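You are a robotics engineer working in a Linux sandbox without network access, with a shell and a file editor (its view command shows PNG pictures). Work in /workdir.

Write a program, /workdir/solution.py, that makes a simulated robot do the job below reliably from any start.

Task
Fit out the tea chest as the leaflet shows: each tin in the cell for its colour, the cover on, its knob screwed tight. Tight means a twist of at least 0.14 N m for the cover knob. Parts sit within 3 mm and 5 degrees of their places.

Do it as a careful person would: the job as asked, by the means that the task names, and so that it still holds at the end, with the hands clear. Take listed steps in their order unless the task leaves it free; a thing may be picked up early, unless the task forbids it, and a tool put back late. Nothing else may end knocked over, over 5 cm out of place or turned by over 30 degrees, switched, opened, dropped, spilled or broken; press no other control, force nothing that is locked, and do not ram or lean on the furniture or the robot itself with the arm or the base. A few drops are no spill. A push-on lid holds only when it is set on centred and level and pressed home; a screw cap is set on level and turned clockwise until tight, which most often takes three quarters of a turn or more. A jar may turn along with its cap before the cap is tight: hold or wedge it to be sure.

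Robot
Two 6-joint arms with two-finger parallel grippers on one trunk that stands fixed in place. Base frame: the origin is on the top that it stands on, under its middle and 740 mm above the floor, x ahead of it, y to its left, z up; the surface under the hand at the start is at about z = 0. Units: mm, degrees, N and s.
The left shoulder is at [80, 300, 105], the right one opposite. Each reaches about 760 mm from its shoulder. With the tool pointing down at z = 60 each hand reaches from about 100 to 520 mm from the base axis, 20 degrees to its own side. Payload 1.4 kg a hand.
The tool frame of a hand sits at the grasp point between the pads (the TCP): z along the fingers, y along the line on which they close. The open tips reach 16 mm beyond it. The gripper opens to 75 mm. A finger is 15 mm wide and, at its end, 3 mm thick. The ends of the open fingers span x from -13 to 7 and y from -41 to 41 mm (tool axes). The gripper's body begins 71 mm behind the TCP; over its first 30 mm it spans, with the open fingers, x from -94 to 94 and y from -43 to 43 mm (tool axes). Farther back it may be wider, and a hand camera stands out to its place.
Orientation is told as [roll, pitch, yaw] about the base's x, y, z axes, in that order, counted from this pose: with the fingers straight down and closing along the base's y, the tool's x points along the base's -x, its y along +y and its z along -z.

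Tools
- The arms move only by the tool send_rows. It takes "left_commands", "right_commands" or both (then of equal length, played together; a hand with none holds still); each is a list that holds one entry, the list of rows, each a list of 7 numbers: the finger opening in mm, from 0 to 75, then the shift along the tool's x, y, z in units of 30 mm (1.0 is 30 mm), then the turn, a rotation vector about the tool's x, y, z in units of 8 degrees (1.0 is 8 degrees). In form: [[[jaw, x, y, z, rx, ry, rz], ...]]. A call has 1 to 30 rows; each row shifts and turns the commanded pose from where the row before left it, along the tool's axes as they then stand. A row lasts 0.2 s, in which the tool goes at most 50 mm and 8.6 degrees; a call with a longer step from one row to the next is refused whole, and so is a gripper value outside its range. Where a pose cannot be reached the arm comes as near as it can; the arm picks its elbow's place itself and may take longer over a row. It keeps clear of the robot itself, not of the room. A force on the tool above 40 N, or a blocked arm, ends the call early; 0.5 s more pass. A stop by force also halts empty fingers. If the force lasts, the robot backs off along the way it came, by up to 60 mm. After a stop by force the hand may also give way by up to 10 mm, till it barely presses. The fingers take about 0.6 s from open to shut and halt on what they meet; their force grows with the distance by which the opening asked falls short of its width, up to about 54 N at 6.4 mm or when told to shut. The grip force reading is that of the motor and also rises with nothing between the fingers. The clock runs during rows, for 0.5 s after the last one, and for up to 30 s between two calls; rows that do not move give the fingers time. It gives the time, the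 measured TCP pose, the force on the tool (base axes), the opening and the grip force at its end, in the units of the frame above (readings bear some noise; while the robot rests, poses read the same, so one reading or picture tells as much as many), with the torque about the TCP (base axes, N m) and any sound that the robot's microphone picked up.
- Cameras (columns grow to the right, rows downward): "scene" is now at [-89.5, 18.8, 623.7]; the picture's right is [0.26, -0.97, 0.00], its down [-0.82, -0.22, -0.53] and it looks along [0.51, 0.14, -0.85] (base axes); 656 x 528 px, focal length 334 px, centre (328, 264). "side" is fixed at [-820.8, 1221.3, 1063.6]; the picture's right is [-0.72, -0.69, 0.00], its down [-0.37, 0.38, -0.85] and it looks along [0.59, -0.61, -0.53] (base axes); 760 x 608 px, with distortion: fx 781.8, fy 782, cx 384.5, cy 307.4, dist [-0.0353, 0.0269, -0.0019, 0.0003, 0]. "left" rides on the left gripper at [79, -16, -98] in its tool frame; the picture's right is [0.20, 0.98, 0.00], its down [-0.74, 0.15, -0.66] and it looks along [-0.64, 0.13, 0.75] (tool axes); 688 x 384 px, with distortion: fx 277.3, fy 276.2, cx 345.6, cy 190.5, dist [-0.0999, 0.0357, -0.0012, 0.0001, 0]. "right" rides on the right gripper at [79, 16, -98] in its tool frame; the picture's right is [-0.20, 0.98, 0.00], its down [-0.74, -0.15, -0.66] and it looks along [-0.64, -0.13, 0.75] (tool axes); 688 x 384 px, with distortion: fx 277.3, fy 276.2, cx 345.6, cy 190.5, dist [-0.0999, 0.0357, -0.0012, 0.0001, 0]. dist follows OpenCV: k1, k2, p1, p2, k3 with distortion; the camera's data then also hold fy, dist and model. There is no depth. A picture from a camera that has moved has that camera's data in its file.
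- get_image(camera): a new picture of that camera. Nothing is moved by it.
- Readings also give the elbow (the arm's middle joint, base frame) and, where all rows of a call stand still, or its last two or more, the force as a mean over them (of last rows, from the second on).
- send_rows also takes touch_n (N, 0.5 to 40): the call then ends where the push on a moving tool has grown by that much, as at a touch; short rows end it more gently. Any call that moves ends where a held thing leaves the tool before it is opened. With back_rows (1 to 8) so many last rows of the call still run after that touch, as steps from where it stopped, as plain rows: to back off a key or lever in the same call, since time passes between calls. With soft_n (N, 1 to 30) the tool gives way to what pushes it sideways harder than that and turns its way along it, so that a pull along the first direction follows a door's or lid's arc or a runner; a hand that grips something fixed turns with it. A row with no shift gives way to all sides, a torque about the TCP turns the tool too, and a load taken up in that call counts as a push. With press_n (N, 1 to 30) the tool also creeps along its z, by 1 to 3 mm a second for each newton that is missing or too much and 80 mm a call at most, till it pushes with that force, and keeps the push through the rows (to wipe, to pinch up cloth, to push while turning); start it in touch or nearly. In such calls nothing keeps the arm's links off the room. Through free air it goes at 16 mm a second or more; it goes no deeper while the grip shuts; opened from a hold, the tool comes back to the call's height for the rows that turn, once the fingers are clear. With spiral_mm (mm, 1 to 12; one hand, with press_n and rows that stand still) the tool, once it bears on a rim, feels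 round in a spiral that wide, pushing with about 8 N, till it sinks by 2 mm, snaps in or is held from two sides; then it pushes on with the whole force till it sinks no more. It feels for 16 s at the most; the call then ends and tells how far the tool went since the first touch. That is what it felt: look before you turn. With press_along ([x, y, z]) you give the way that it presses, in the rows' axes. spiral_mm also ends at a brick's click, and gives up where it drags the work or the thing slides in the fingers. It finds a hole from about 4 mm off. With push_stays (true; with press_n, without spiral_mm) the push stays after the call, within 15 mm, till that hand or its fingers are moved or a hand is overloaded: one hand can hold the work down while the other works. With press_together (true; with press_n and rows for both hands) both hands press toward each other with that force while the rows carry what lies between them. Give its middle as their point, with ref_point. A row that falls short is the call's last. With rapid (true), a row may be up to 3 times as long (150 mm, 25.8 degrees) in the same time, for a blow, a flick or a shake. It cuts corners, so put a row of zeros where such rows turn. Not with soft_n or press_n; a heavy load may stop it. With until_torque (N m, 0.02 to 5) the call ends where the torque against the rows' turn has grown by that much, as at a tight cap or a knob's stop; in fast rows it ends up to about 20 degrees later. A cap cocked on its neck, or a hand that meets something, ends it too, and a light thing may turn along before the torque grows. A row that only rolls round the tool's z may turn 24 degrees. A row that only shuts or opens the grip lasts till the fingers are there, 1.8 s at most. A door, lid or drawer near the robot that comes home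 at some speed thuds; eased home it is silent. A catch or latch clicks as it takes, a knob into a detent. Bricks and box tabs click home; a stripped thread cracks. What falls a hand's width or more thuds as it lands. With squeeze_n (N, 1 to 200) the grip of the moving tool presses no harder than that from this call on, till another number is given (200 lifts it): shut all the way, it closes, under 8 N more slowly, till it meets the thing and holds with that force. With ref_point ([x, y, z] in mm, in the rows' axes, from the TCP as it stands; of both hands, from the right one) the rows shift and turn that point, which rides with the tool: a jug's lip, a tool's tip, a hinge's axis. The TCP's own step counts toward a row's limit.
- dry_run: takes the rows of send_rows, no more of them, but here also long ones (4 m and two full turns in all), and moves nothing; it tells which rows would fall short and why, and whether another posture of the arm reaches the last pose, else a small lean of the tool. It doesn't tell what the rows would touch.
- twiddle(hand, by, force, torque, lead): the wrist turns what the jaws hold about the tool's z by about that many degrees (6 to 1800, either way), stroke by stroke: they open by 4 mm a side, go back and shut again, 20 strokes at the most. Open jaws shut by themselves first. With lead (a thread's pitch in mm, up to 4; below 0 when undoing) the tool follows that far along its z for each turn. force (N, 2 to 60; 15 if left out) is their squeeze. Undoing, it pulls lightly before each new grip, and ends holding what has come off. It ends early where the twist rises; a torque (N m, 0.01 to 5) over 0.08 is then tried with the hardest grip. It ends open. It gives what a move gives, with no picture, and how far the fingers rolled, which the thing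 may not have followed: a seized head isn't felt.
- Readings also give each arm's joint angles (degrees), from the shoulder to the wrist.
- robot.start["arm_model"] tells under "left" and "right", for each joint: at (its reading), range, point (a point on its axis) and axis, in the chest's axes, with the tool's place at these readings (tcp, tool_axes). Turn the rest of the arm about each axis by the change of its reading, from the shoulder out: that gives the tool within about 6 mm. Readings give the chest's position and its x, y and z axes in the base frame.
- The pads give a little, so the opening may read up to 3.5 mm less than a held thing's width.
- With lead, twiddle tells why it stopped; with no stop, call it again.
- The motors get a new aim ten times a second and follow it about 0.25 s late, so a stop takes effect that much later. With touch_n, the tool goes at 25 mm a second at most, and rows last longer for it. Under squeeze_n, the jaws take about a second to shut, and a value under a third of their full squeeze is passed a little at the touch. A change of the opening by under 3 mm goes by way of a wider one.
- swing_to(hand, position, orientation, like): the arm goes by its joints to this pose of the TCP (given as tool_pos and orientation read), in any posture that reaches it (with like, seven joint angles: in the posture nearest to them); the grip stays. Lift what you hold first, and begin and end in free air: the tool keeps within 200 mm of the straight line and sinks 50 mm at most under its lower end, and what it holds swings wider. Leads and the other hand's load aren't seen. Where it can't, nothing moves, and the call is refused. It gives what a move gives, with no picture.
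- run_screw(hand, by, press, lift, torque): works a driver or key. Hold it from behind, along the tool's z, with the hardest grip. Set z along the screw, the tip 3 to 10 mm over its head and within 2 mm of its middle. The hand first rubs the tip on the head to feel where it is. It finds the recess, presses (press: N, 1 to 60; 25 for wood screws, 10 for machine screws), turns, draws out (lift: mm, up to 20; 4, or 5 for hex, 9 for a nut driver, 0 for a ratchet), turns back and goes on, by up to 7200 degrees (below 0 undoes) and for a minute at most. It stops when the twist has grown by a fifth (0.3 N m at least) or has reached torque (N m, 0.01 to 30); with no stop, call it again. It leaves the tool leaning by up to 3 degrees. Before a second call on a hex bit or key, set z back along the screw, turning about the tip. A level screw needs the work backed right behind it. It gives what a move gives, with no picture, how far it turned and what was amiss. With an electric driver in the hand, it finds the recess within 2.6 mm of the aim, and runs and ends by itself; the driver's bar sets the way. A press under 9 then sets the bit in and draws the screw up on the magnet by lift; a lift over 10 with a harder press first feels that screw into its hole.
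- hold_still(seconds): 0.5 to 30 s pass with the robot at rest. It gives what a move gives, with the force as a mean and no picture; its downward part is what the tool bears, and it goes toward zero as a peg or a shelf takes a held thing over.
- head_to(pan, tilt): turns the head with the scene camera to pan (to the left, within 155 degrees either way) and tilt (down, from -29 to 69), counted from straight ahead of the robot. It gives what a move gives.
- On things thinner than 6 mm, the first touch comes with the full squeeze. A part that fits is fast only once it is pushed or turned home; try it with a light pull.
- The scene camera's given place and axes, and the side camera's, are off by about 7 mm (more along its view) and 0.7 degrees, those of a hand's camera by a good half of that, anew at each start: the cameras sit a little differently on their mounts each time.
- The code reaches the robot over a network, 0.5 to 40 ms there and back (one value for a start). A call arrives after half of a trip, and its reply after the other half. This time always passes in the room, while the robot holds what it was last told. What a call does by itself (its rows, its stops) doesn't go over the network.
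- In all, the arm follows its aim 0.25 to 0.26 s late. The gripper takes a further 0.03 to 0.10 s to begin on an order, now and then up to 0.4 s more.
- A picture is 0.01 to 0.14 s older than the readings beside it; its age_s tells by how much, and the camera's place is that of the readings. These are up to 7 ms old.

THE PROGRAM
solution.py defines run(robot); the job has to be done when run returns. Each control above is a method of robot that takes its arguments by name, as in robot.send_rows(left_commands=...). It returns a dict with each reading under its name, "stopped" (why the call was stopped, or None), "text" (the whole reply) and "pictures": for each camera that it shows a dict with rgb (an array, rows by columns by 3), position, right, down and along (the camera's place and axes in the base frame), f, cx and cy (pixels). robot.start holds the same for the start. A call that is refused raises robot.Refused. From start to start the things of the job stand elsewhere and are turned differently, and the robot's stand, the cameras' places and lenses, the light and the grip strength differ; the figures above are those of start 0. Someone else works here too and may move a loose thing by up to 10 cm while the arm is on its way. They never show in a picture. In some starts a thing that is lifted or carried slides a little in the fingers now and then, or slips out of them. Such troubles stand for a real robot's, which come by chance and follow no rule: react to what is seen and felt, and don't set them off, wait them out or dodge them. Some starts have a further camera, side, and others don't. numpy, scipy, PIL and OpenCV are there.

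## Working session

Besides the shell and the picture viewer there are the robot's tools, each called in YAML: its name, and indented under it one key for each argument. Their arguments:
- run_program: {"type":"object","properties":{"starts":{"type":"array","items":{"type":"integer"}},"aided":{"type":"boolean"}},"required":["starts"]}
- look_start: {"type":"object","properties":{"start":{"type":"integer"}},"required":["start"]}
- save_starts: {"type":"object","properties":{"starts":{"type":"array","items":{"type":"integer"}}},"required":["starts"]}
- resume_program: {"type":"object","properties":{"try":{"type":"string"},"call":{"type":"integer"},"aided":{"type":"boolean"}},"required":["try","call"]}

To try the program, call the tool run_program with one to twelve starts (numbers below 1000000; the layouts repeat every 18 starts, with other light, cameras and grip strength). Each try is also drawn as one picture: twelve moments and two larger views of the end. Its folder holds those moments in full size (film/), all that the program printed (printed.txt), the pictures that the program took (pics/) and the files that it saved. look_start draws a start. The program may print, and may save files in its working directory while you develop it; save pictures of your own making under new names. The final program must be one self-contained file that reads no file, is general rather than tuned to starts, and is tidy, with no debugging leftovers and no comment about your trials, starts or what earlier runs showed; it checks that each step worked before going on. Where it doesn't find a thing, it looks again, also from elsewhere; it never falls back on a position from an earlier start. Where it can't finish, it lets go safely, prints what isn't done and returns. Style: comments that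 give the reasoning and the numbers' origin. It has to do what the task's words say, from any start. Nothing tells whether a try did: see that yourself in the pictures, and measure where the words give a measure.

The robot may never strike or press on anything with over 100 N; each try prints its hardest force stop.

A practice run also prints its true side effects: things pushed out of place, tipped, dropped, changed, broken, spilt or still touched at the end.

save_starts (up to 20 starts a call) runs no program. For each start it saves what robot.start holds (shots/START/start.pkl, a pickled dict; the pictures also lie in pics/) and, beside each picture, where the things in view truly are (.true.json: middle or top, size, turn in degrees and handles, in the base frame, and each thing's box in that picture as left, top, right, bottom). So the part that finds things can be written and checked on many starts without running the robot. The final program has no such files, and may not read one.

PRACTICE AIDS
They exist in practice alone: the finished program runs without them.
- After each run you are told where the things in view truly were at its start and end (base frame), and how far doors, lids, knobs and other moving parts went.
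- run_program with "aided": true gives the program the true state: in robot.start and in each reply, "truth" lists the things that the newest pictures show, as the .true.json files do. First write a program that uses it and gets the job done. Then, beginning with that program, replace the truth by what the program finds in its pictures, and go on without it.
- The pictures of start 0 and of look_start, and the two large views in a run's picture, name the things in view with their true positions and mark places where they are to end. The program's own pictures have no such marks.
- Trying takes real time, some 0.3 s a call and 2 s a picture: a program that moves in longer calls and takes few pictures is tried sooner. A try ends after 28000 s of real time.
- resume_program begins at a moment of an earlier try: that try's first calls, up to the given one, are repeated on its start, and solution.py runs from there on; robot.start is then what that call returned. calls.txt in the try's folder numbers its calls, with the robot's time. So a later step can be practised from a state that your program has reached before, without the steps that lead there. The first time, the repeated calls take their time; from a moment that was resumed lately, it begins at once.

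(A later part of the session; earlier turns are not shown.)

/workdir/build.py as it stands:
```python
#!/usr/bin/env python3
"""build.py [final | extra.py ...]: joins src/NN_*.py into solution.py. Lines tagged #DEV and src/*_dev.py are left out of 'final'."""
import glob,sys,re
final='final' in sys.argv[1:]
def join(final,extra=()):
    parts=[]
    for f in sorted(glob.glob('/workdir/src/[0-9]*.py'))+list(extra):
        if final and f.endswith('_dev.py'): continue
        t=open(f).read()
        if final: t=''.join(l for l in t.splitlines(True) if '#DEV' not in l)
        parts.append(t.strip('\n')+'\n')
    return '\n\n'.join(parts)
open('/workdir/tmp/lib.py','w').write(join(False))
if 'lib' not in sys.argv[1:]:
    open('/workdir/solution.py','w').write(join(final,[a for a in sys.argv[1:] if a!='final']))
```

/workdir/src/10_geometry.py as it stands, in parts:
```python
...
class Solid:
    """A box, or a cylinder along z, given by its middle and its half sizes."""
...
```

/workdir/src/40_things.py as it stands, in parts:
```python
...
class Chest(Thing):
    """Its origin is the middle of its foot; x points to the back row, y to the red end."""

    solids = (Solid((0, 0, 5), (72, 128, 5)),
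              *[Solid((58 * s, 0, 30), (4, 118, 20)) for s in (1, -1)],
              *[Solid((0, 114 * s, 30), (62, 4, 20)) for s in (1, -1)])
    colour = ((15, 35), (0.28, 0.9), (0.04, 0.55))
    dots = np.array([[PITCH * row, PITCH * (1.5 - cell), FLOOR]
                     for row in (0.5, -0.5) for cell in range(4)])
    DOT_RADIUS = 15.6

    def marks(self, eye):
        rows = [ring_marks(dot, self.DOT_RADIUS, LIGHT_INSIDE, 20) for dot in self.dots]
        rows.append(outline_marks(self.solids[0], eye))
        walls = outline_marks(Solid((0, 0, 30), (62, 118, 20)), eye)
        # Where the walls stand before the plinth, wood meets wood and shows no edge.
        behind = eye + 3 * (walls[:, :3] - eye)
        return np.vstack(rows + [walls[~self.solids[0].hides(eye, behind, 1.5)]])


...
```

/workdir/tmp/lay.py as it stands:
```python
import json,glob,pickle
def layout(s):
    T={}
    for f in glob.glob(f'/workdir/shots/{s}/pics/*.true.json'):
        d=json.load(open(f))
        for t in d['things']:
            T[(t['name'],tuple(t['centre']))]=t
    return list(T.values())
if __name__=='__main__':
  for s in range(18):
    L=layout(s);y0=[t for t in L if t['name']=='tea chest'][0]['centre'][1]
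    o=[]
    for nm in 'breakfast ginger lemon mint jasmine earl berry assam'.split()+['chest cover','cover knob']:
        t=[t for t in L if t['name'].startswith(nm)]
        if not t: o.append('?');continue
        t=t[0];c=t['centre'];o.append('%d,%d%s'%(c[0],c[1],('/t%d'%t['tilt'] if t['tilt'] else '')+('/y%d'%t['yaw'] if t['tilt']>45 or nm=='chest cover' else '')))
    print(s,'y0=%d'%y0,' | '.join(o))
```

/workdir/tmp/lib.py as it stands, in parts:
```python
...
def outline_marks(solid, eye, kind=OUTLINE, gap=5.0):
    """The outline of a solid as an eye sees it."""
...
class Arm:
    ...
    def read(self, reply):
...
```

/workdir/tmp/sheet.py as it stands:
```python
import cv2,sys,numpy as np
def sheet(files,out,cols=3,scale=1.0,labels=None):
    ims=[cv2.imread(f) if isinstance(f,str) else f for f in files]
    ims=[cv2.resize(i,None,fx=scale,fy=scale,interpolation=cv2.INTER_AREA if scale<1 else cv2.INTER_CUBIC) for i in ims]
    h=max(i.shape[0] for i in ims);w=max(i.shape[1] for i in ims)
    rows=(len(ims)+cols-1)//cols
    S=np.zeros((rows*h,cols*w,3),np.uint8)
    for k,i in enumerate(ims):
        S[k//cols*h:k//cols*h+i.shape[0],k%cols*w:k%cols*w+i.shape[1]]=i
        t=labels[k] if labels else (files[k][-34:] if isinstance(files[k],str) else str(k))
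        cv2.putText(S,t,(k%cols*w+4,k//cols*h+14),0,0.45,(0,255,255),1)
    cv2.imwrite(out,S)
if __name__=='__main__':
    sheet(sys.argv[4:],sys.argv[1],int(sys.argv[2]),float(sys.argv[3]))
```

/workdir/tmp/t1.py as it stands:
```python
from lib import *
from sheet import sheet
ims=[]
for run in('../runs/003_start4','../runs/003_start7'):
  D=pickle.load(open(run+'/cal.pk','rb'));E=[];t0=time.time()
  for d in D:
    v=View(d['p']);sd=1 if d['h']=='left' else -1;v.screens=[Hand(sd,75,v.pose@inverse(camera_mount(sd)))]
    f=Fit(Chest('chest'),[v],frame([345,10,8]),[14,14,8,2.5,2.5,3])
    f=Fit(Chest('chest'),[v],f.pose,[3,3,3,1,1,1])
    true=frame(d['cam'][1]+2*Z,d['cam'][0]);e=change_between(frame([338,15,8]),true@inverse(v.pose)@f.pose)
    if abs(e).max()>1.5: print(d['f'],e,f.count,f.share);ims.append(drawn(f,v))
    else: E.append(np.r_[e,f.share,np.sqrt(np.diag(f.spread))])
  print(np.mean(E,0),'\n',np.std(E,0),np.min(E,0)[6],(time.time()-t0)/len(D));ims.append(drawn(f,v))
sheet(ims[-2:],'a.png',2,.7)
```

View /workdir/tmp/a.png

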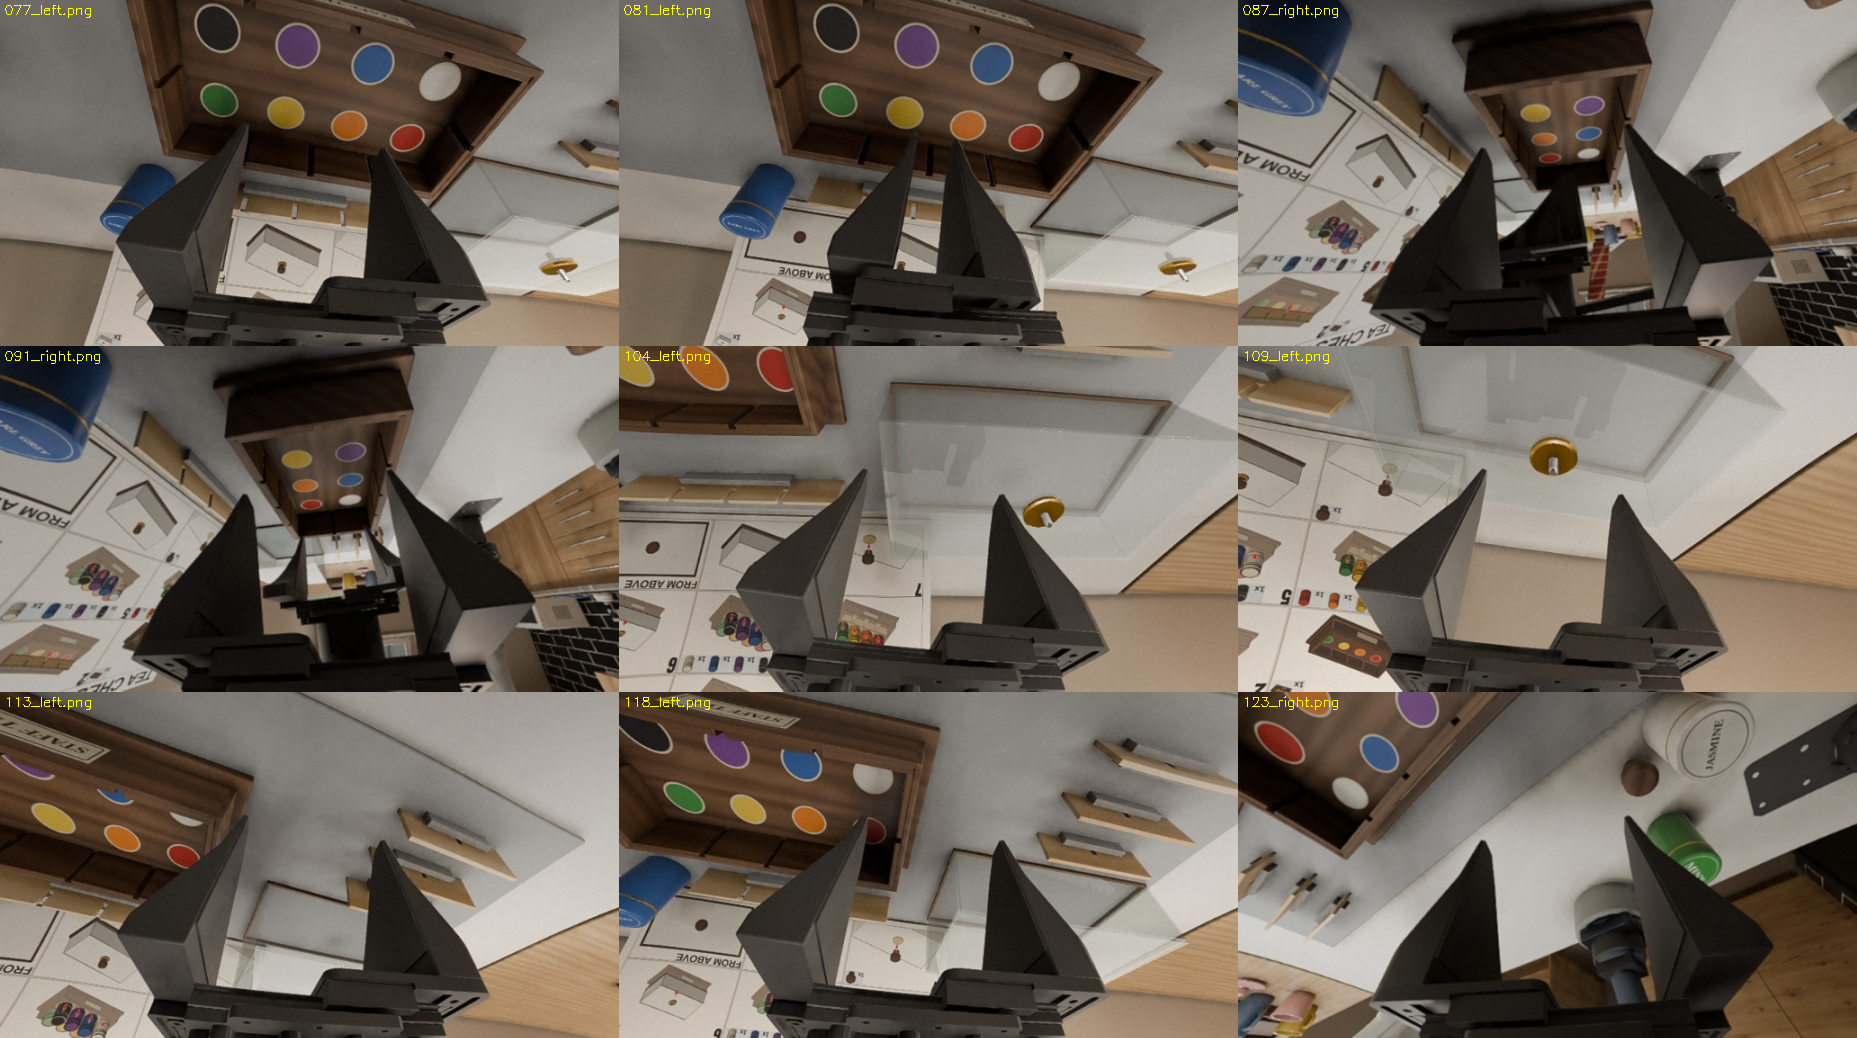

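```bash
cd /workdir && sed -i "s/y0=\[t for t in L if t\['name'\]=='tea chest'\]\[0\]/y0=[t for t in L if t['name'] in('tea chest','prep board')][0]/" tmp/lay.py && python3 tmp/lay.py; cat tmp/base0.py | sed -n 1,200p | tail -50; sed -n 1,30p runs/005_start4/calls.txt | cut -c1-220
```

```text
0 y0=215 126,46 | 184,146/t14 | 103,-155 | 367,40 | 443,-28 | 246,-280 | 294,-55 | 206,0 | 443,507/y-90 | 119,503
        for k in range(0,n,30):
            s.last=s.r.send_rows(**{h+'_commands':[rows[k:k+30]]},**kw)
        s.cmd[h]=(p,R)
        pm,Rm=s.pose(h)
        print(h,'to',p,'m%.0f'%margin(ik(h,p,R)),'err',pm-p,Ro.from_matrix(Rm@R.T).as_rotvec(degrees=True),'F',s.last[h+'_ft_force'],s.last['stopped'],s.last['clock'],list(s.last.get('pictures',{})))
    def pic(s,c):
        r=s.r.get_image(camera=c)
        pickle.dump(dict(r=r,last={k:v for k,v in s.last.items() if k!='pictures'}),open('p%02d_%s.pkl'%(s.n,c),'wb'));s.n+=1
        return r
def cam_aim(h,pos,target,up=(0,0,1)):
    # tool pose that puts the camera at pos, looking at target
    sg=1 if h=='left' else -1
    C=np.array([[.2*sg,.98,0],[-.74,.15*sg,-.66],[-.64,.13*sg,.75]]).T
    u,_,v=np.linalg.svd(C);C=u@v
    a=np.array(target,float)-pos;a/=np.linalg.norm(a)
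    d=np.array(up,float);d-=a*(a@d);d/=np.linalg.norm(d)
    R=np.array([np.cross(d,a),d,a]).T@C.T
    return np.array(pos)-R@[79,-16*sg,-98],R
def fk(hand,q):
    s=1 if hand=='left' else -1
    R=rot('z',-s*q[0]);p=np.array([60,300*s,105.])+R@[20,0,0]
    R=R@rot('y',q[1]);p=p+R@[0,0,264]
    R=R@rot('y',q[2]-90);p=p+R@[245,0,60]
    R=R@rot('y',q[3]);p=p+R@[74,0,0]
    R=R@rot('z',q[4]-90)@rot('x',-s*q[5])@TOOL0
    return p+R@[44,0,166.3],R
def jgo(s,h,p,R,zmin=0,**kw):
    q0=ik(h,*s.cmd[h]);q1=ik(h,p,R)
    if margin(q1)<2: print('skip',p);return False
    n=1
    while True:
        P=[fk(h,q0+(q1-q0)*k/n) for k in range(n+1)]
        rows=[[s.jaw[h],*(a[1].T@(b[0]-a[0])/30),*(Ro.from_matrix(a[1].T@b[1]).as_rotvec(degrees=True)/8)] for a,b in zip(P,P[1:])]
        r=np.array(rows)
        if np.linalg.norm(r[:,1:4],axis=1).max()<1.2 and np.linalg.norm(r[:,4:],axis=1).max()<1: break
        n+=1
    if min(x[0][2] for x in P)<zmin: print('low');return False
    for k in range(0,n,30): s.last=s.r.send_rows(**{h+'_commands':[r[k:k+30].tolist()]},**kw)
    s.cmd[h]=(np.array(p,float),R)
    pm,Rm=s.pose(h)
    if 0: print(h[0],np.array(p),'err',pm-p,Ro.from_matrix(Rm@R.T).as_rotvec(degrees=True),'dq',ik(h,pm,Rm)-q1,'F',s.last[h+'_ft_force'],s.last['stopped'],s.last['clock'])
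    if np.linalg.norm(pm-p)>15: raise SystemError(s.last['text'])
    return True
Bot.jgo=jgo
def qrows(s,h,Q,**kw):
    P=[s.cmd[h]]+[fk(h,q) for q in Q]
    rows=[[s.jaw[h],*(a[1].T@(b[0]-a[0])/30),*(Ro.from_matrix(a[1].T@b[1]).as_rotvec(degrees=True)/8)] for a,b in zip(P,P[1:])]
    s.last=s.r.send_rows(**{h+'_commands':[np.array(rows).tolist()]},**kw);s.cmd[h]=P[-1]
    return ik(h,*s.pose(h))
Bot.qrows=qrows
1 1.4 s send_rows
2 3.7 s send_rows
3 4.5 s send_rows
4 5.2 s send_rows
5 6.0 s send_rows
6 6.7 s send_rows
7 7.4 s send_rows
8 8.2 s send_rows
9 8.9 s send_rows
10 9.6 s send_rows
11 10.4 s send_rows
12 11.1 s send_rows
13 11.9 s send_rows
14 12.7 s send_rows
15 13.4 s send_rows
16 14.2 s send_rows
17 14.9 s send_rows
18 15.6 s send_rows
19 16.4 s send_rows
20 17.2 s send_rows
21 17.9 s send_rows
22 18.7 s send_rows
23 19.6 s send_rows
24 20.3 s send_rows
25 21.1 s send_rows
26 21.8 s send_rows
27 22.6 s send_rows
28 23.5 s send_rows
29 24.2 s send_rows
30 25.0 s send_rowsTraceback (most recent call last):
  File "/workdir/tmp/lay.py", line 11, in <module>
    L=layout(s);y0=[t for t in L if t['name'] in('tea chest','prep board')][0]['centre'][1]
                   ~~~~~~~~~~~~~~~~~~~~~~~~~~~~~~~~~~~~~~~~~~~~~~~~~~~~~~~~^^^
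IndexError: list index out of range
```

```bash
cd /workdir && ls shots/1/pics; head -c 600 shots/1/pics/000_scene.true.json; sed -i "s/y0=\[t for t in L if t\['name'\] in('tea chest','prep board')\]\[0\]\['centre'\]\[1\]/y0=Y0[s]/; s/^def layout/Y0=[215,115,-185,215,15,15,115,15,-85,-85,15,-35,65,115,15,15,115,15]\ndef layout/" tmp/lay.py && python3 tmp/lay.py
```

```text
000_left.json
000_left.png
000_left.true.json
000_right.json
000_right.png
000_right.true.json
000_scene.json
000_scene.png
000_scene.true.json
000_side.json
000_side.png
000_side.true.json
{"time_s": 0.0, "things": [{"name": "long divider", "centre": [478.0, 115.0, 27.0], "size": [227.0, 4.0, 38.0], "yaw": -90.0, "tilt": 0, "foot_top_z": [8.0, 46.0], "box": [264, 243, 345, 259]}, {"name": "short divider", "centre": [248.0, 415.0, 27.0], "size": [115.0, 4.0, 38.0], "yaw": -90.0, "tilt": 0, "foot_top_z": [8.0, 46.0], "box": [138, 306, 192, 320]}, {"name": "short divider", "centre": [293.0, 415.0, 27.0], "size": [115.0, 4.0, 38.0], "yaw": -90.0, "tilt": 0, "foot_top_z": [8.0, 46.0], "box": [147, 291, 199, 304]}, {"name": "short divider", "centre": [338.0, 415.0, 27.0], "size": [1150 y0=215 126,46 | 184,146/t14 | 103,-155 | 367,40 | 443,-28 | 246,-280 | 294,-55 | 206,0 | 443,507/y-90 | 119,503
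1 y0=115 450,-247 | 185,255/t15 | 364,-136 | 182,-133/t13 | 150,-319/t90/y-82 | 364,-377 | 286,-241 | 620,-171 | 443,407/y-90 | 218,53
2 y0=-185 427,-544 | 215,-332 | 153,-605/t90/y88 | 315,-571 | 515,-482 | 155,-512/t90/y89 | 257,-413 | 415,-453 | 443,107/y-90 | 86,-91
3 y0=215 337,-200 | 336,-12 | 216,-55 | 310,-106 | 138,28 | 482,15 | 518,-138 | 171,272 | 449,578/y105 | 352,387
4 y0=15 252,-454 | 248,-205 | 262,-359 | 73,-116 | 174,-160 | 491,-151 | 466,-349 | 353,-267 | 443,307/y-90 | 159,-116
5 y0=15 372,-159 | 211,-121 | 116,-191 | 256,-260 | 268,-469/t90/y-176 | 481,-293 | 156,-290 | 453,-366 | 519,369/y-35 | 132,262/t180/y150
6 y0=115 522,-164 | 229,-236 | 131,-139 | 181,-23/t12 | 420,-113 | 257,-341/t11 | 392,-341 | 457,-238 | 478,471/t3/y-93 | 324,515
7 y0=15 353,-386 | 374,-164 | 299,-180 | 454,-171 | 454,-336 | 179,-145/t12 | 65,-70 | 138,-377 | 443,307/y-90 | 115,28
8 y0=-85 156,-296 | 461,-277 | 352,-374 | 368,-567/t90/y-180 | 182,-94/t13 | 567,-400/t90/y-93 | 445,-487 | 122,-195 | 534,248/t3/y4 | 205,108
9 y0=-85 368,-411 | 211,-111 | 244,-284 | 340,-331 | 260,-555 | 448,-280 | 231,-476 | 127,-141 | 462,291/y72 | 251,314
10 y0=15 306,-356 | 356,-274 | 550,-278/t11 | 384,-493 | 478,-195 | 470,-280 | 131,-67 | 428,-345 | 443,307/y-90 | 191,229
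11 y0=-35 436,-403 | 466,-267 | 210,-82 | 61,-138 | 154,-163/t90/y93 | 376,-227 | 340,-402 | 207,-482/t15 | 458,318/y-89 | 231,138
12 y0=65 435,-279 | 269,-341 | 571,-242 | 244,-254 | 452,-426 | 480,-92 | 353,-329 | 404,-133 | 443,357/y-90 | 131,3
13 y0=115 135,-193 | 110,88 | 465,-216 | 482,-59 | 180,-24/t12 | 102,-1 | 548,-141/t11 | 429,-141 | 514,479/t3/y43 | 174,60
14 y0=15 329,-492 | 183,-285/t13 | 543,-273/t13 | 270,-303 | 365,-241 | 451,-346 | 278,-210 | 163,-177 | 468,403/y108 | 238,218
15 y0=15 75,-139 | 153,-11/t90/y90 | 316,-262 | 418,-462/t90/y177 | 140,-123 | 477,-163 | 513,-289 | 263,-164 | 443,307/y-90 | 210,109
16 y0=115 243,-367 | 91,-100 | 357,-150 | 185,-125/t15 | 379,-265 | 261,-241 | 150,-4/t90/y84 | 341,-379 | 502,444/y161 | 75,143
17 y0=15 177,-313/t11 | 266,-327 | 347,-356 | 332,-480 | 128,-89 | 440,-200 | 213,-438/t12 | 482,-277 | 500,340/y-177 | 414,211
```

```bash
cd /workdir && sed -n '/^def run/,$p' runs/005_start4/solution.py | head -40; cat tmp/stiff.py; python3 -c "
import pickle,numpy as np
np.set_printoptions(precision=2,suppress=True,linewidth=170)
L=pickle.load(open('runs/005_start4/L.pkl','rb'));print(len(L));print(L[0])"
```

```text
def run(robot):
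    b=Bot(robot);h='left';L=[];t0=time.time()
    b.jgo('right',[300,-330,200],rot('y',-20)@DOWN)
    b.jgo(h,[338,15,110],DOWN);q0=ik(h,*b.cmd[h])
    def rec(tag,c): L.append((tag,c,ik(h,*b.pose(h))-q0,b.last[h+'_ft_force'],b.last['clock']))
    for k in list(range(1,11))+list(range(9,-11,-1))+list(range(-9,11)):
        b.qrows(h,[q0+.2*k]);rec('st',.2*k)
    for t in (1,2,5):
        b.last=robot.hold_still(seconds=t);rec('hold',2)
    dl=np.array([.3,.9,-1.1,.6,.6,.6])
    for per in (1,2):
      for s in (3,-3):
        b.qrows(h,[q0+s*np.array([1,1,-1,1,1,1])]*2)
        n=16 if per==1 else 14
        b.qrows(h,[q0+dl*a*(-1)**i for i,a in enumerate(np.linspace(2.,.4,n)) for _ in range(per)]+[q0]);rec('dith%d'%per,s)
    pickle.dump(L,open('L.pkl','wb'));print('time',time.time()-t0,b.last['clock']);t0=time.time()
    for j in (75,48,20,0):
        b.jaw[h]=j;b.qrows(h,[q0]);b.pic(h);print(b.last['left_gripper_width'],b.last['left_gripper_force'])
    print('time',time.time()-t0)
    b.jaw[h]=75
    # the right hand looks at the left one
    b.jgo(h,[338,70,95],DOWN)
    b.jgo('right',[338,-110,125],rot('z',90)@rot('y',-28)@DOWN);b.pic('right')
    for yaw in (-45,-90,-140,60):
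        b.jgo(h,[338,70,95],rot('z',yaw)@DOWN);b.pic('right')
    b.jaw[h]=0;b.jgo(h,[338,70,95],rot('z',-90)@DOWN);b.pic('right');b.jaw[h]=75
    b.jgo(h,[338,70,135],DOWN)
    b.jgo('right',[300,-330,200],rot('y',-20)@DOWN)
    for p,R in (([400,120,135],rot('z',40)@DOWN),([400,220,135],rot('z',-10)@DOWN),([420,230,135],rot('z',20)@rot('y',-15)@DOWN),([435,307,135],rot('y',-10)@DOWN),([300,220,120],rot('z',0)@DOWN),([250,190,90],rot('z',10)@DOWN),([230,315,85],rot('y',-15)@DOWN),([300,150,110],DOWN),([440,15,100],rot('y',-10)@DOWN),([450,15,85],rot('y',-15)@DOWN)):
        if b.jgo(h,p,R): b.pic(h)
    h='right'
    for p,R in (([200,-60,130],rot('z',150)@DOWN),([170,-80,110],rot('z',100)@DOWN)):
        if b.jgo(h,p,R,zmin=105): b.pic(h)
    print(robot.dry_run(left_commands=[[[75,0,-20,0,0,0,0]]]))
from cal1 import *
import re
for run in('../runs/003_start4','../runs/003_start7'):
  L=[l for l in open(run+'/printed.txt') if ' dq ' in l];X=[];Y=[]
  M={float(l.split()[-1]):np.array(re.search(r'dq \[(.*?)\]',l).group(1).split(),float) for l in L}
  for f in sorted(glob.glob(run+'/p*_left.pkl')+glob.glob(run+'/p*_right.pkl')):
    d=pickle.load(open(f,'rb'))['last'];h=f.split('_')[-1][:-4]
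    q=ik(h,d[h+'_tool_pos'],Ro.from_euler('xyz',d[h+'_orientation'],degrees=True).as_matrix()@DOWN);P,A,p,R=chain(h,q)
    tau=np.cross(A,p-P)@d[h+'_ft_force']/1000+A@d[h+'_moment'];X.append(M[d['clock']]);Y.append(tau)
  X=np.array(X);Y=np.array(Y)
  for j in range(6):
    c=np.polyfit(X[:,j],Y[:,j],1);print(j,'kp %.1f'%(c[0]*57.3),'off %.2f'%c[1],'res %.3f'%np.std(Y[:,j]-np.polyval(c,X[:,j])),'lag+ %.2f lag- %.2f'%(X[X[:,j]>0,j].mean(),X[X[:,j]<0,j].mean()),'sd %.2f'%X[X[:,j]>0,j].std())
for y0 in(15,215):
  q=ik('left',[338,y0,90],rot('z',-90)@DOWN);P,A,p,R=chain('left',q);J=np.cross(A,p-P).T
  print(q,'\nmm/deg\n',J/57.3,'\nmm/N\n',J@np.diag(1/np.array([80,80,80,10,10,10]))@J.T/1000)
57
('st', 0.2, array([ 0.03, -0.  , -0.18,  0.41, -0.34, -0.17]), [-0.7, 0.5, -0.7], 4.5)
```

```bash
cd /workdir && python3 -c "
import pickle,numpy as np
np.set_printoptions(precision=2,suppress=True,linewidth=170)
L=pickle.load(open('runs/005_start4/L.pkl','rb'))
for l in L: print(l[0],'%.1f'%l[1],l[2],l[3])"; cd tmp; python3 stiff.py 2>&1 | tail -34
```

```text
st 0.2 [ 0.03 -0.   -0.18  0.41 -0.34 -0.17] [-0.7, 0.5, -0.7]
st 0.4 [ 0.28 -0.04  0.03  0.44  0.03  0.08] [-2.3, 3.3, -0.6]
st 0.6 [0.42 0.15 0.16 0.73 0.27 0.22] [-2.4, 3.9, -1.3]
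st 0.8 [0.57 0.34 0.26 0.94 0.37 0.26] [-0.4, 0.7, 0.9]
st 1.0 [0.7  0.36 0.63 0.89 0.73 0.8 ] [-1.1, 1.5, 0.0]
st 1.2 [0.92 0.76 0.8  1.08 0.96 1.01] [-0.4, 1.5, 0.5]
st 1.4 [1.09 1.15 0.73 1.55 1.06 1.07] [-1.4, 1.0, 0.2]
st 1.6 [1.4  1.1  1.13 1.4  1.41 1.3 ] [0.5, 1.2, 0.3]
st 1.8 [1.63 1.39 1.12 1.54 1.55 1.62] [2.1, -1.8, 0.8]
st 2.0 [1.78 1.36 1.57 1.61 1.63 1.66] [1.2, -0.6, 1.0]
st 1.8 [1.69 1.44 1.51 1.8  1.57 1.66] [0.1, 0.3, 0.6]
st 1.6 [1.67 1.4  1.65 1.57 1.56 1.74] [-0.4, -0.6, 0.8]
st 1.4 [1.53 1.44 1.58 1.61 1.42 1.7 ] [-1.4, 1.7, -0.8]
st 1.2 [1.46 1.45 1.45 1.51 1.34 1.73] [2.0, -1.8, 0.2]
st 1.0 [1.21 1.53 0.77 1.55 1.2  1.49] [-2.7, 2.6, -1.1]
st 0.8 [0.98 1.45 0.61 1.36 1.06 1.07] [0.0, 0.6, -0.2]
st 0.6 [0.81 1.42 0.39 0.83 0.97 0.9 ] [-0.6, -1.4, -0.7]
st 0.4 [0.66 1.35 0.31 0.79 0.61 0.75] [1.6, -0.5, -0.9]
st 0.2 [0.48 1.23 0.32 0.76 0.47 0.66] [0.0, -0.8, -1.5]
st 0.0 [ 0.4   1.21 -0.61  0.94  0.5   0.6 ] [-1.9, 1.3, -1.6]
st -0.2 [ 0.04  1.01 -0.57  0.6   0.27  0.24] [1.9, -1.6, -0.8]
st -0.4 [-0.14  0.62 -0.59  0.11  0.01 -0.24] [0.7, -0.8, 0.1]
st -0.6 [-0.32  0.68 -0.72  0.19 -0.13 -0.32] [0.3, 0.5, -0.6]
st -0.8 [-0.57  0.3  -0.6  -0.32 -0.4  -0.47] [-1.2, -1.7, -0.8]
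st -1.0 [-0.68 -0.29 -0.57 -0.8  -0.68 -0.48] [1.0, -1.3, -0.6]
st -1.2 [-0.99 -0.37 -1.41 -0.92 -0.85 -1.1 ] [3.5, -3.7, 1.9]
st -1.4 [-1.12 -0.37 -1.56 -0.9  -1.01 -1.13] [1.4, -2.0, -0.2]
st -1.6 [-1.35 -0.37 -1.98 -0.81 -1.26 -1.26] [-0.6, 1.8, -1.0]
st -1.8 [-1.39 -0.64 -1.86 -1.15 -1.36 -1.2 ] [0.2, -1.0, -0.2]
st -2.0 [-1.7  -0.86 -2.07 -1.26 -1.58 -1.61] [1.7, -2.1, 0.2]
st -1.8 [-1.5  -0.91 -1.96 -1.67 -1.55 -1.73] [-1.4, 1.2, -0.7]
st -1.6 [-1.55 -0.92 -1.98 -1.5  -1.53 -1.68] [0.5, 0.1, -1.0]
st -1.4 [-1.5  -0.9  -1.87 -1.42 -1.59 -1.72] [-1.0, 0.0, -1.1]
st -1.2 [-1.36 -0.88 -1.89 -1.02 -1.39 -1.37] [-1.4, 1.6, -1.1]
st -1.0 [-1.14 -0.94 -1.8  -0.78 -1.08 -1.36] [-1.6, 1.1, -0.6]
st -0.8 [-0.88 -1.03 -1.18 -0.97 -0.97 -1.2 ] [1.8, -0.5, 1.2]
st -0.6 [-0.85 -1.   -1.   -0.77 -0.92 -0.96] [-1.1, 0.9, -0.2]
st -0.4 [-0.62 -0.91 -0.96 -0.5  -0.6  -0.73] [0.4, 0.2, 0.8]
st -0.2 [-0.36 -0.78 -0.46 -0.5  -0.48 -0.57] [0.5, 0.1, 1.0]
st 0.0 [-0.16 -0.65 -0.32 -0.35 -0.3  -0.46] [0.5, 0.3, 0.6]
st 0.2 [-0.12 -0.71  0.37 -0.43 -0.12 -0.03] [0.9, -0.6, -0.1]
st 0.4 [ 0.17 -0.35  0.62 -0.14  0.15  0.17] [-1.8, 2.6, -1.4]
st 0.6 [ 0.39 -0.23  0.82  0.03  0.25  0.39] [1.0, -0.7, 1.0]
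st 0.8 [ 0.61 -0.02  0.86  0.34  0.42  0.51] [0.3, -0.2, 0.3]
st 1.0 [0.72 0.05 1.14 0.41 0.58 0.52] [0.6, 0.0, 0.1]
st 1.2 [0.88 0.3  1.21 0.65 0.75 0.58] [0.9, -0.3, 0.4]
st 1.4 [1.12 0.54 1.4  0.92 0.92 0.71] [-0.7, 0.2, -0.6]
st 1.6 [1.42 0.97 1.33 1.32 1.41 1.41] [-2.3, 2.8, 0.6]
st 1.8 [1.54 1.08 1.58 1.4  1.41 1.53] [0.4, 0.0, 1.5]
st 2.0 [1.75 1.46 1.58 1.73 1.55 1.82] [-0.4, 2.1, 0.7]
hold 2.0 [1.73 1.39 1.68 1.62 1.48 1.8 ] [0.3, 0.8, 0.3]
hold 2.0 [1.79 1.48 1.58 1.7  1.56 1.76] [-1.0, 0.2, 0.7]
hold 2.0 [1.82 1.41 1.77 1.58 1.56 1.79] [0.2, 0.4, 0.8]
dith1 3.0 [ 0.07  0.22 -0.15  0.35  0.03 -0.23] [-1.0, 0.8, -1.8]
dith1 -3.0 [-0.05  0.26 -0.05  0.07  0.02  0.05] [0.3, 1.1, -0.7]
dith2 3.0 [-0.14  0.11  0.02  0.16  0.02 -0.14] [1.0, -0.3, -0.6]
dith2 -3.0 [ 0.02 -0.03  0.2  -0.03  0.01 -0.08] [-0.3, 1.2, -0.5]
0 kp 6.5 off -0.00 res 0.337 lag+ 0.28 lag- -0.27 sd 0.12
1 kp -13.9 off 0.04 res 0.324 lag+ 0.51 lag- -0.76 sd 0.20
2 kp 58.8 off -0.32 res 0.500 lag+ 0.88 lag- -0.34 sd 0.41
3 kp -48.4 off -0.02 res 0.419 lag+ 0.35 lag- -0.52 sd 0.16
4 kp 0.4 off 0.02 res 0.132 lag+ 0.52 lag- -0.44 sd 0.19
5 kp -1.0 off 0.01 res 0.107 lag+ 0.52 lag- -0.43 sd 0.19
0 kp 15.1 off -0.03 res 0.396 lag+ 0.23 lag- -0.27 sd 0.13
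1 kp -12.3 off 0.08 res 0.322 lag+ 0.56 lag- -0.81 sd 0.25
2 kp 47.3 off -0.13 res 0.637 lag+ 0.90 lag- -0.46 sd 0.46
3 kp -35.5 off 0.11 res 0.560 lag+ 0.45 lag- -0.50 sd 0.20
4 kp 1.5 off 0.00 res 0.124 lag+ 0.57 lag- -0.47 sd 0.16
5 kp 1.3 off 0.00 res 0.108 lag+ 0.49 lag- -0.39 sd 0.20
[ 49.8   37.01  63.46  79.53  90.   -40.2 ] 
mm/deg
 [[-4.97 -0.17 -2.54 -2.71  2.22 -0.77]
 [-4.85  0.2   3.01  3.2   1.87 -0.  ]
 [-0.   -6.58 -3.81  0.59  0.5   0.  ]] 
mm/N
 [[ 5.49 -0.81  0.28]
 [-0.81  5.86  0.4 ]
 [ 0.28  0.4   2.57]]
[ 24.89   8.02 103.97  68.01  90.   -65.11] 
mm/deg
 [[-1.48 -0.24 -4.38 -3.8   1.22 -0.77]
 [-4.85  0.11  2.03  1.77  2.63 -0.  ]
 [-0.   -4.68 -4.03  0.32  0.7  -0.  ]] 
mm/N
 [[ 6.31 -1.22  0.65]
 [-1.22  4.43  0.43]
 [ 0.65  0.43  1.76]]
```

```bash
cd /workdir && tail -3 runs/005_start4/printed.txt | cut -c1-2500; python3 - <<'E'
import pickle
d=pickle.load(open('/workdir/runs/005_start4/p10_left.pkl','rb'))
print(d['last']['text']); print([k for k in d['last']]); print(d['r']['text']); print([k for k in d['r']]); print({k:v for k,v in d['r']['pictures']['left'].items() if k!='rgb'})
E
head -20 runs/002_start4/printed.txt | cut -c1-200
```

```text
skip [400, 120, 135]
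skip [440, 15, 100]
{'stopped': None, 'text': 'left hand would fall short: row 1 (row 1: joint 4 at its end (1 is at the shoulder); short by 569.0 mm and 0.0 degrees; no clear posture reaches the last pose from here)', 'left hand would fall short': 'row 1 (row 1: joint 4 at its end (1 is at the shoulder); short by 569.0 mm and 0.0 degrees; no clear posture reaches the last pose from here)', 'truth': [{'name': 'long divider', 'centre': [478.0, 15.0, 27.0], 'size': [227.0, 4.0, 38.0], 'yaw': -90.0, 'tilt': 0, 'foot_top_z': [8.0, 46.0]}, {'name': 'short divider', 'centre': [248.0, 315.0, 27.0], 'size': [115.0, 4.0, 38.0], 'yaw': -90.0, 'tilt': 0, 'foot_top_z': [8.0, 46.0]}, {'name': 'short divider', 'centre': [293.0, 315.0, 27.0], 'size': [115.0, 4.0, 38.0], 'yaw': -90.0, 'tilt': 0, 'foot_top_z': [8.0, 46.0]}, {'name': 'short divider', 'centre': [338.0, 315.0, 27.0], 'size': [115.0, 4.0, 38.0], 'yaw': -90.0, 'tilt': 0, 'foot_top_z': [8.0, 46.0]}, {'name': 'breakfast tea tin', 'centre': [252.0, -454.0, 35.0], 'size': [48.0, 48.0, 70.0], 'yaw': 116.0, 'tilt': 0, 'foot_top_z': [0.0, 70.0]}, {'name': 'ginger tea tin', 'centre': [248.0, -205.0, 43.0], 'size': [48.0, 48.0, 70.0], 'yaw': -147.0, 'tilt': 0, 'foot_top_z': [8.0, 78.0]}, {'name': 'lemon tea tin', 'centre': [262.0, -359.0, 43.0], 'size': [48.0, 48.0, 70.0], 'yaw': -37.0, 'tilt': 0, 'foot_top_z': [8.0, 78.0]}, {'name': 'mint tea tin', 'centre': [73.0, -116.0, 35.0], 'size': [48.0, 48.0, 70.0], 'yaw': -175.0, 'tilt': 0, 'foot_top_z': [0.0, 70.0]}, {'name': 'jasmine tea tin', 'centre': [174.0, -160.0, 35.0], 'size': [48.0, 48.0, 70.0], 'yaw': -28.0, 'tilt': 0, 'foot_top_z': [0.0, 70.0]}, {'name': 'earl grey tea tin', 'centre': [491.0, -151.0, 43.0], 'size': [48.0, 48.0, 70.0], 'yaw': 75.0, 'tilt': 0, 'foot_top_z': [8.0, 78.0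]}, {'name': 'berry tea tin', 'centre': [466.0, -349.0, 43.0], 'size': [48.0, 48.0, 70.0], 'yaw': 16.0, 'tilt': 0, 'foot_top_z': [8.0, 78.0]}, {'name': 'assam tea tin', 'centre': [353.0, -267.0, 43.0], 'size': [48.0, 48.0, 70.0], 'yaw': -106.0, 'tilt': 0, 'foot_top_z': [8.0, 78.0]}, {'name': 'chest cover', 'centre': [443.0, 307.0, 56.0], 'size': [247.0, 135.0, 95.0], 'yaw': -90.0, 'tilt': 0, 'foot_top_z': [8.0, 103.0]}, {'name': 'cover knob', 'centre': [159.0, -116.0, 16.0], 'size': [30.0, 30.0, 32.0], 'yaw': 15.0, 'tilt': 0, 'foot_top_z': [0.0, 32.0]}, {'name': 'prep board', 'centre': [363.0, 15.0, 11.0], 'size': [860.0, 320.0, 22.0], 'yaw': -90.0, 'tilt': 0, 'foot_top_z': [0.0, 22.0]}, {'name': 'tea chest
clock: 106.5
left_tool_pos: [400.9, 220.2, 132.6]
left_orientation: [0.3, 0.4, -9.9]
left_ft_force: [1.8, -0.6, 0.5]
left_moment: [0.04, 0.01, 0.07]
left_gripper_width: 74.5
left_gripper_force: 0.0
left_joint angles: [12.9, 28.6, 0.0, 67.0, 84.8, 90.3, 3.0]
left_elbow: [203.1, 266.8, 336.9]
right_tool_pos: [302.1, -329.8, 199.3]
right_orientation: [0.1, -19.8, 1.1]
right_ft_force: [0.4, 0.0, 0.9]
right_moment: [-0.04, -0.01, 0.0]
right_gripper_width: 75.0
right_gripper_force: 0.0
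right_joint angles: [-7.6, -12.1, 0.0, 98.1, 74.5, 86.9, -8.2]
right_elbow: [24.8, -294.9, 363.0]
left joints allow a turn about the tool's z of: [120.0, -120.0]
chest position: [-0.0, -0.1, 105.0]
chest axes: [[1.0, 0.0, 0.0], [0.0, 1.0, 0.0], [0.0, 0.0, 1.0]]
head pan, tilt: [-3.1, 57.4]
['stopped', 'text', 'clock', 'left_tool_pos', 'left_orientation', 'left_ft_force', 'left_moment', 'left_gripper_width', 'left_gripper_force', 'left_joint angles', 'left_elbow', 'right_tool_pos', 'right_orientation', 'right_ft_force', 'right_moment', 'right_gripper_width', 'right_gripper_force', 'right_joint angles', 'right_elbow', "left joints allow a turn about the tool's z of", 'chest position', 'chest axes', 'head pan, tilt', 'truth']
taken
['stopped', 'text', 'taken', 'truth', 'pictures']
{'position': array([322. , 218.2, 231.8]), 'right': array([-0.0322,  0.9995,  0.0077]), 'down': array([0.7585, 0.0194, 0.6514]), 'along': array([ 0.651 ,  0.0268, -0.7586]), 'f': 277.3, 'cx': 345.6, 'cy': 190.5, 'fy': 276.2, 'dist': array([-0.0999,  0.0357, -0.0012,  0.0001,  0.    ]), 'model': 'radial', 'age_s': 0.02}
['Refused', 'start']
left to [393.4 295.8 121.6] m7 err [-0.1 -0.2  0. ] [-0.   0.  -0.1] F [-0.3, 0.0, -0.1] None 0.8 []
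left to [393.4 295.8 121.6] m7 err [-0.1 -0.2  0. ] [-0.   0.  -0.1] F [-0.3, -0.2, 0.0] None 1.5 []
left to [393.4 295.8 121.6] m7 err [-0.1 -0.2  0. ] [-0.   0.  -0.1] F [0.0, -0.2, -0.8] None 2.3 []
clock: 2.3
left_tool_pos: [393.3, 295.6, 121.6]
left_orientation: [-0.4, 1.1, 0.0]
left_ft_force: [0.0, -0.2, -0.8]
left_mean force: [-0.24, -0.15, 0.35]
left_moment: [0.01, -0.02, -0.01]
left_gripper_width: 75.0
left_gripper_force: 0.1
left_joint angles: [0.5, 24.7, 0.0, 75.4, 81.0, 89.6, 0.5]
left_elbow: [190.0, 298.9, 345.1]
right_tool_pos: [396.7, -295.6, 124.1]
right_orientation: [0.4, 1.0, -0.4]
right_ft_force: [0.1, 0.6, 0.8]
right_mean force: [-0.09, -0.11, 0.42]
right_moment: [0.01, 0.02, -0.02]
right_gripper_width: 75.0
```

```bash
cd /workdir && python3 - <<'E'
import re
p='src/40_things.py';t=open(p).read()
t=t.replace('''    DOT_RADIUS = 15.6
''','''    DOT_RADIUS = 15.7
''')
t=t.replace('''        rows.append(outline_marks(self.solids[0], eye))
        walls = outline_marks(Solid((0, 0, 30), (62, 118, 20)), eye)
''','''        rows.append(outline_marks(Solid((0, 0, 5), (72.1, 128, 3.8)), eye))  # rounded edges
        walls = outline_marks(Solid((0, 0, 30), (62.9, 118.9, 19.1)), eye)
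''')
open(p,'w').write(t)
E
./build.py lib; cd tmp; python3 t1.py; python3 - <<'E'
import cv2
a=cv2.imread('/workdir/runs/005_start4/pics/077_left.png')[0:230,150:620]
b=cv2.imread('/workdir/runs/005_start4/pics/118_left.png')[0:230,218:688]
f=lambda a:cv2.resize(((a/255.)**.6*255).astype('uint8'),None,fx=3,fy=3,interpolation=cv2.INTER_CUBIC)
cv2.imwrite('a.png',cv2.vconcat([f(a),f(b)]))
E
```

```text
[-0.04 -0.01  0.05 -0.08  0.07  0.01  0.99  0.06  0.06  0.11  0.08  0.15  0.04] 
 [0.08 0.08 0.24 0.12 0.15 0.04 0.01 0.02 0.01 0.02 0.02 0.02 0.01] 0.934156378600823 0.3229256343841553
[-0.03 -0.01  0.01 -0.07  0.04  0.02  0.98  0.06  0.06  0.11  0.09  0.15  0.04] 
 [0.08 0.06 0.15 0.08 0.12 0.05 0.03 0.02 0.01 0.02 0.02 0.02 0.01] 0.84375 0.34000067985974824
```

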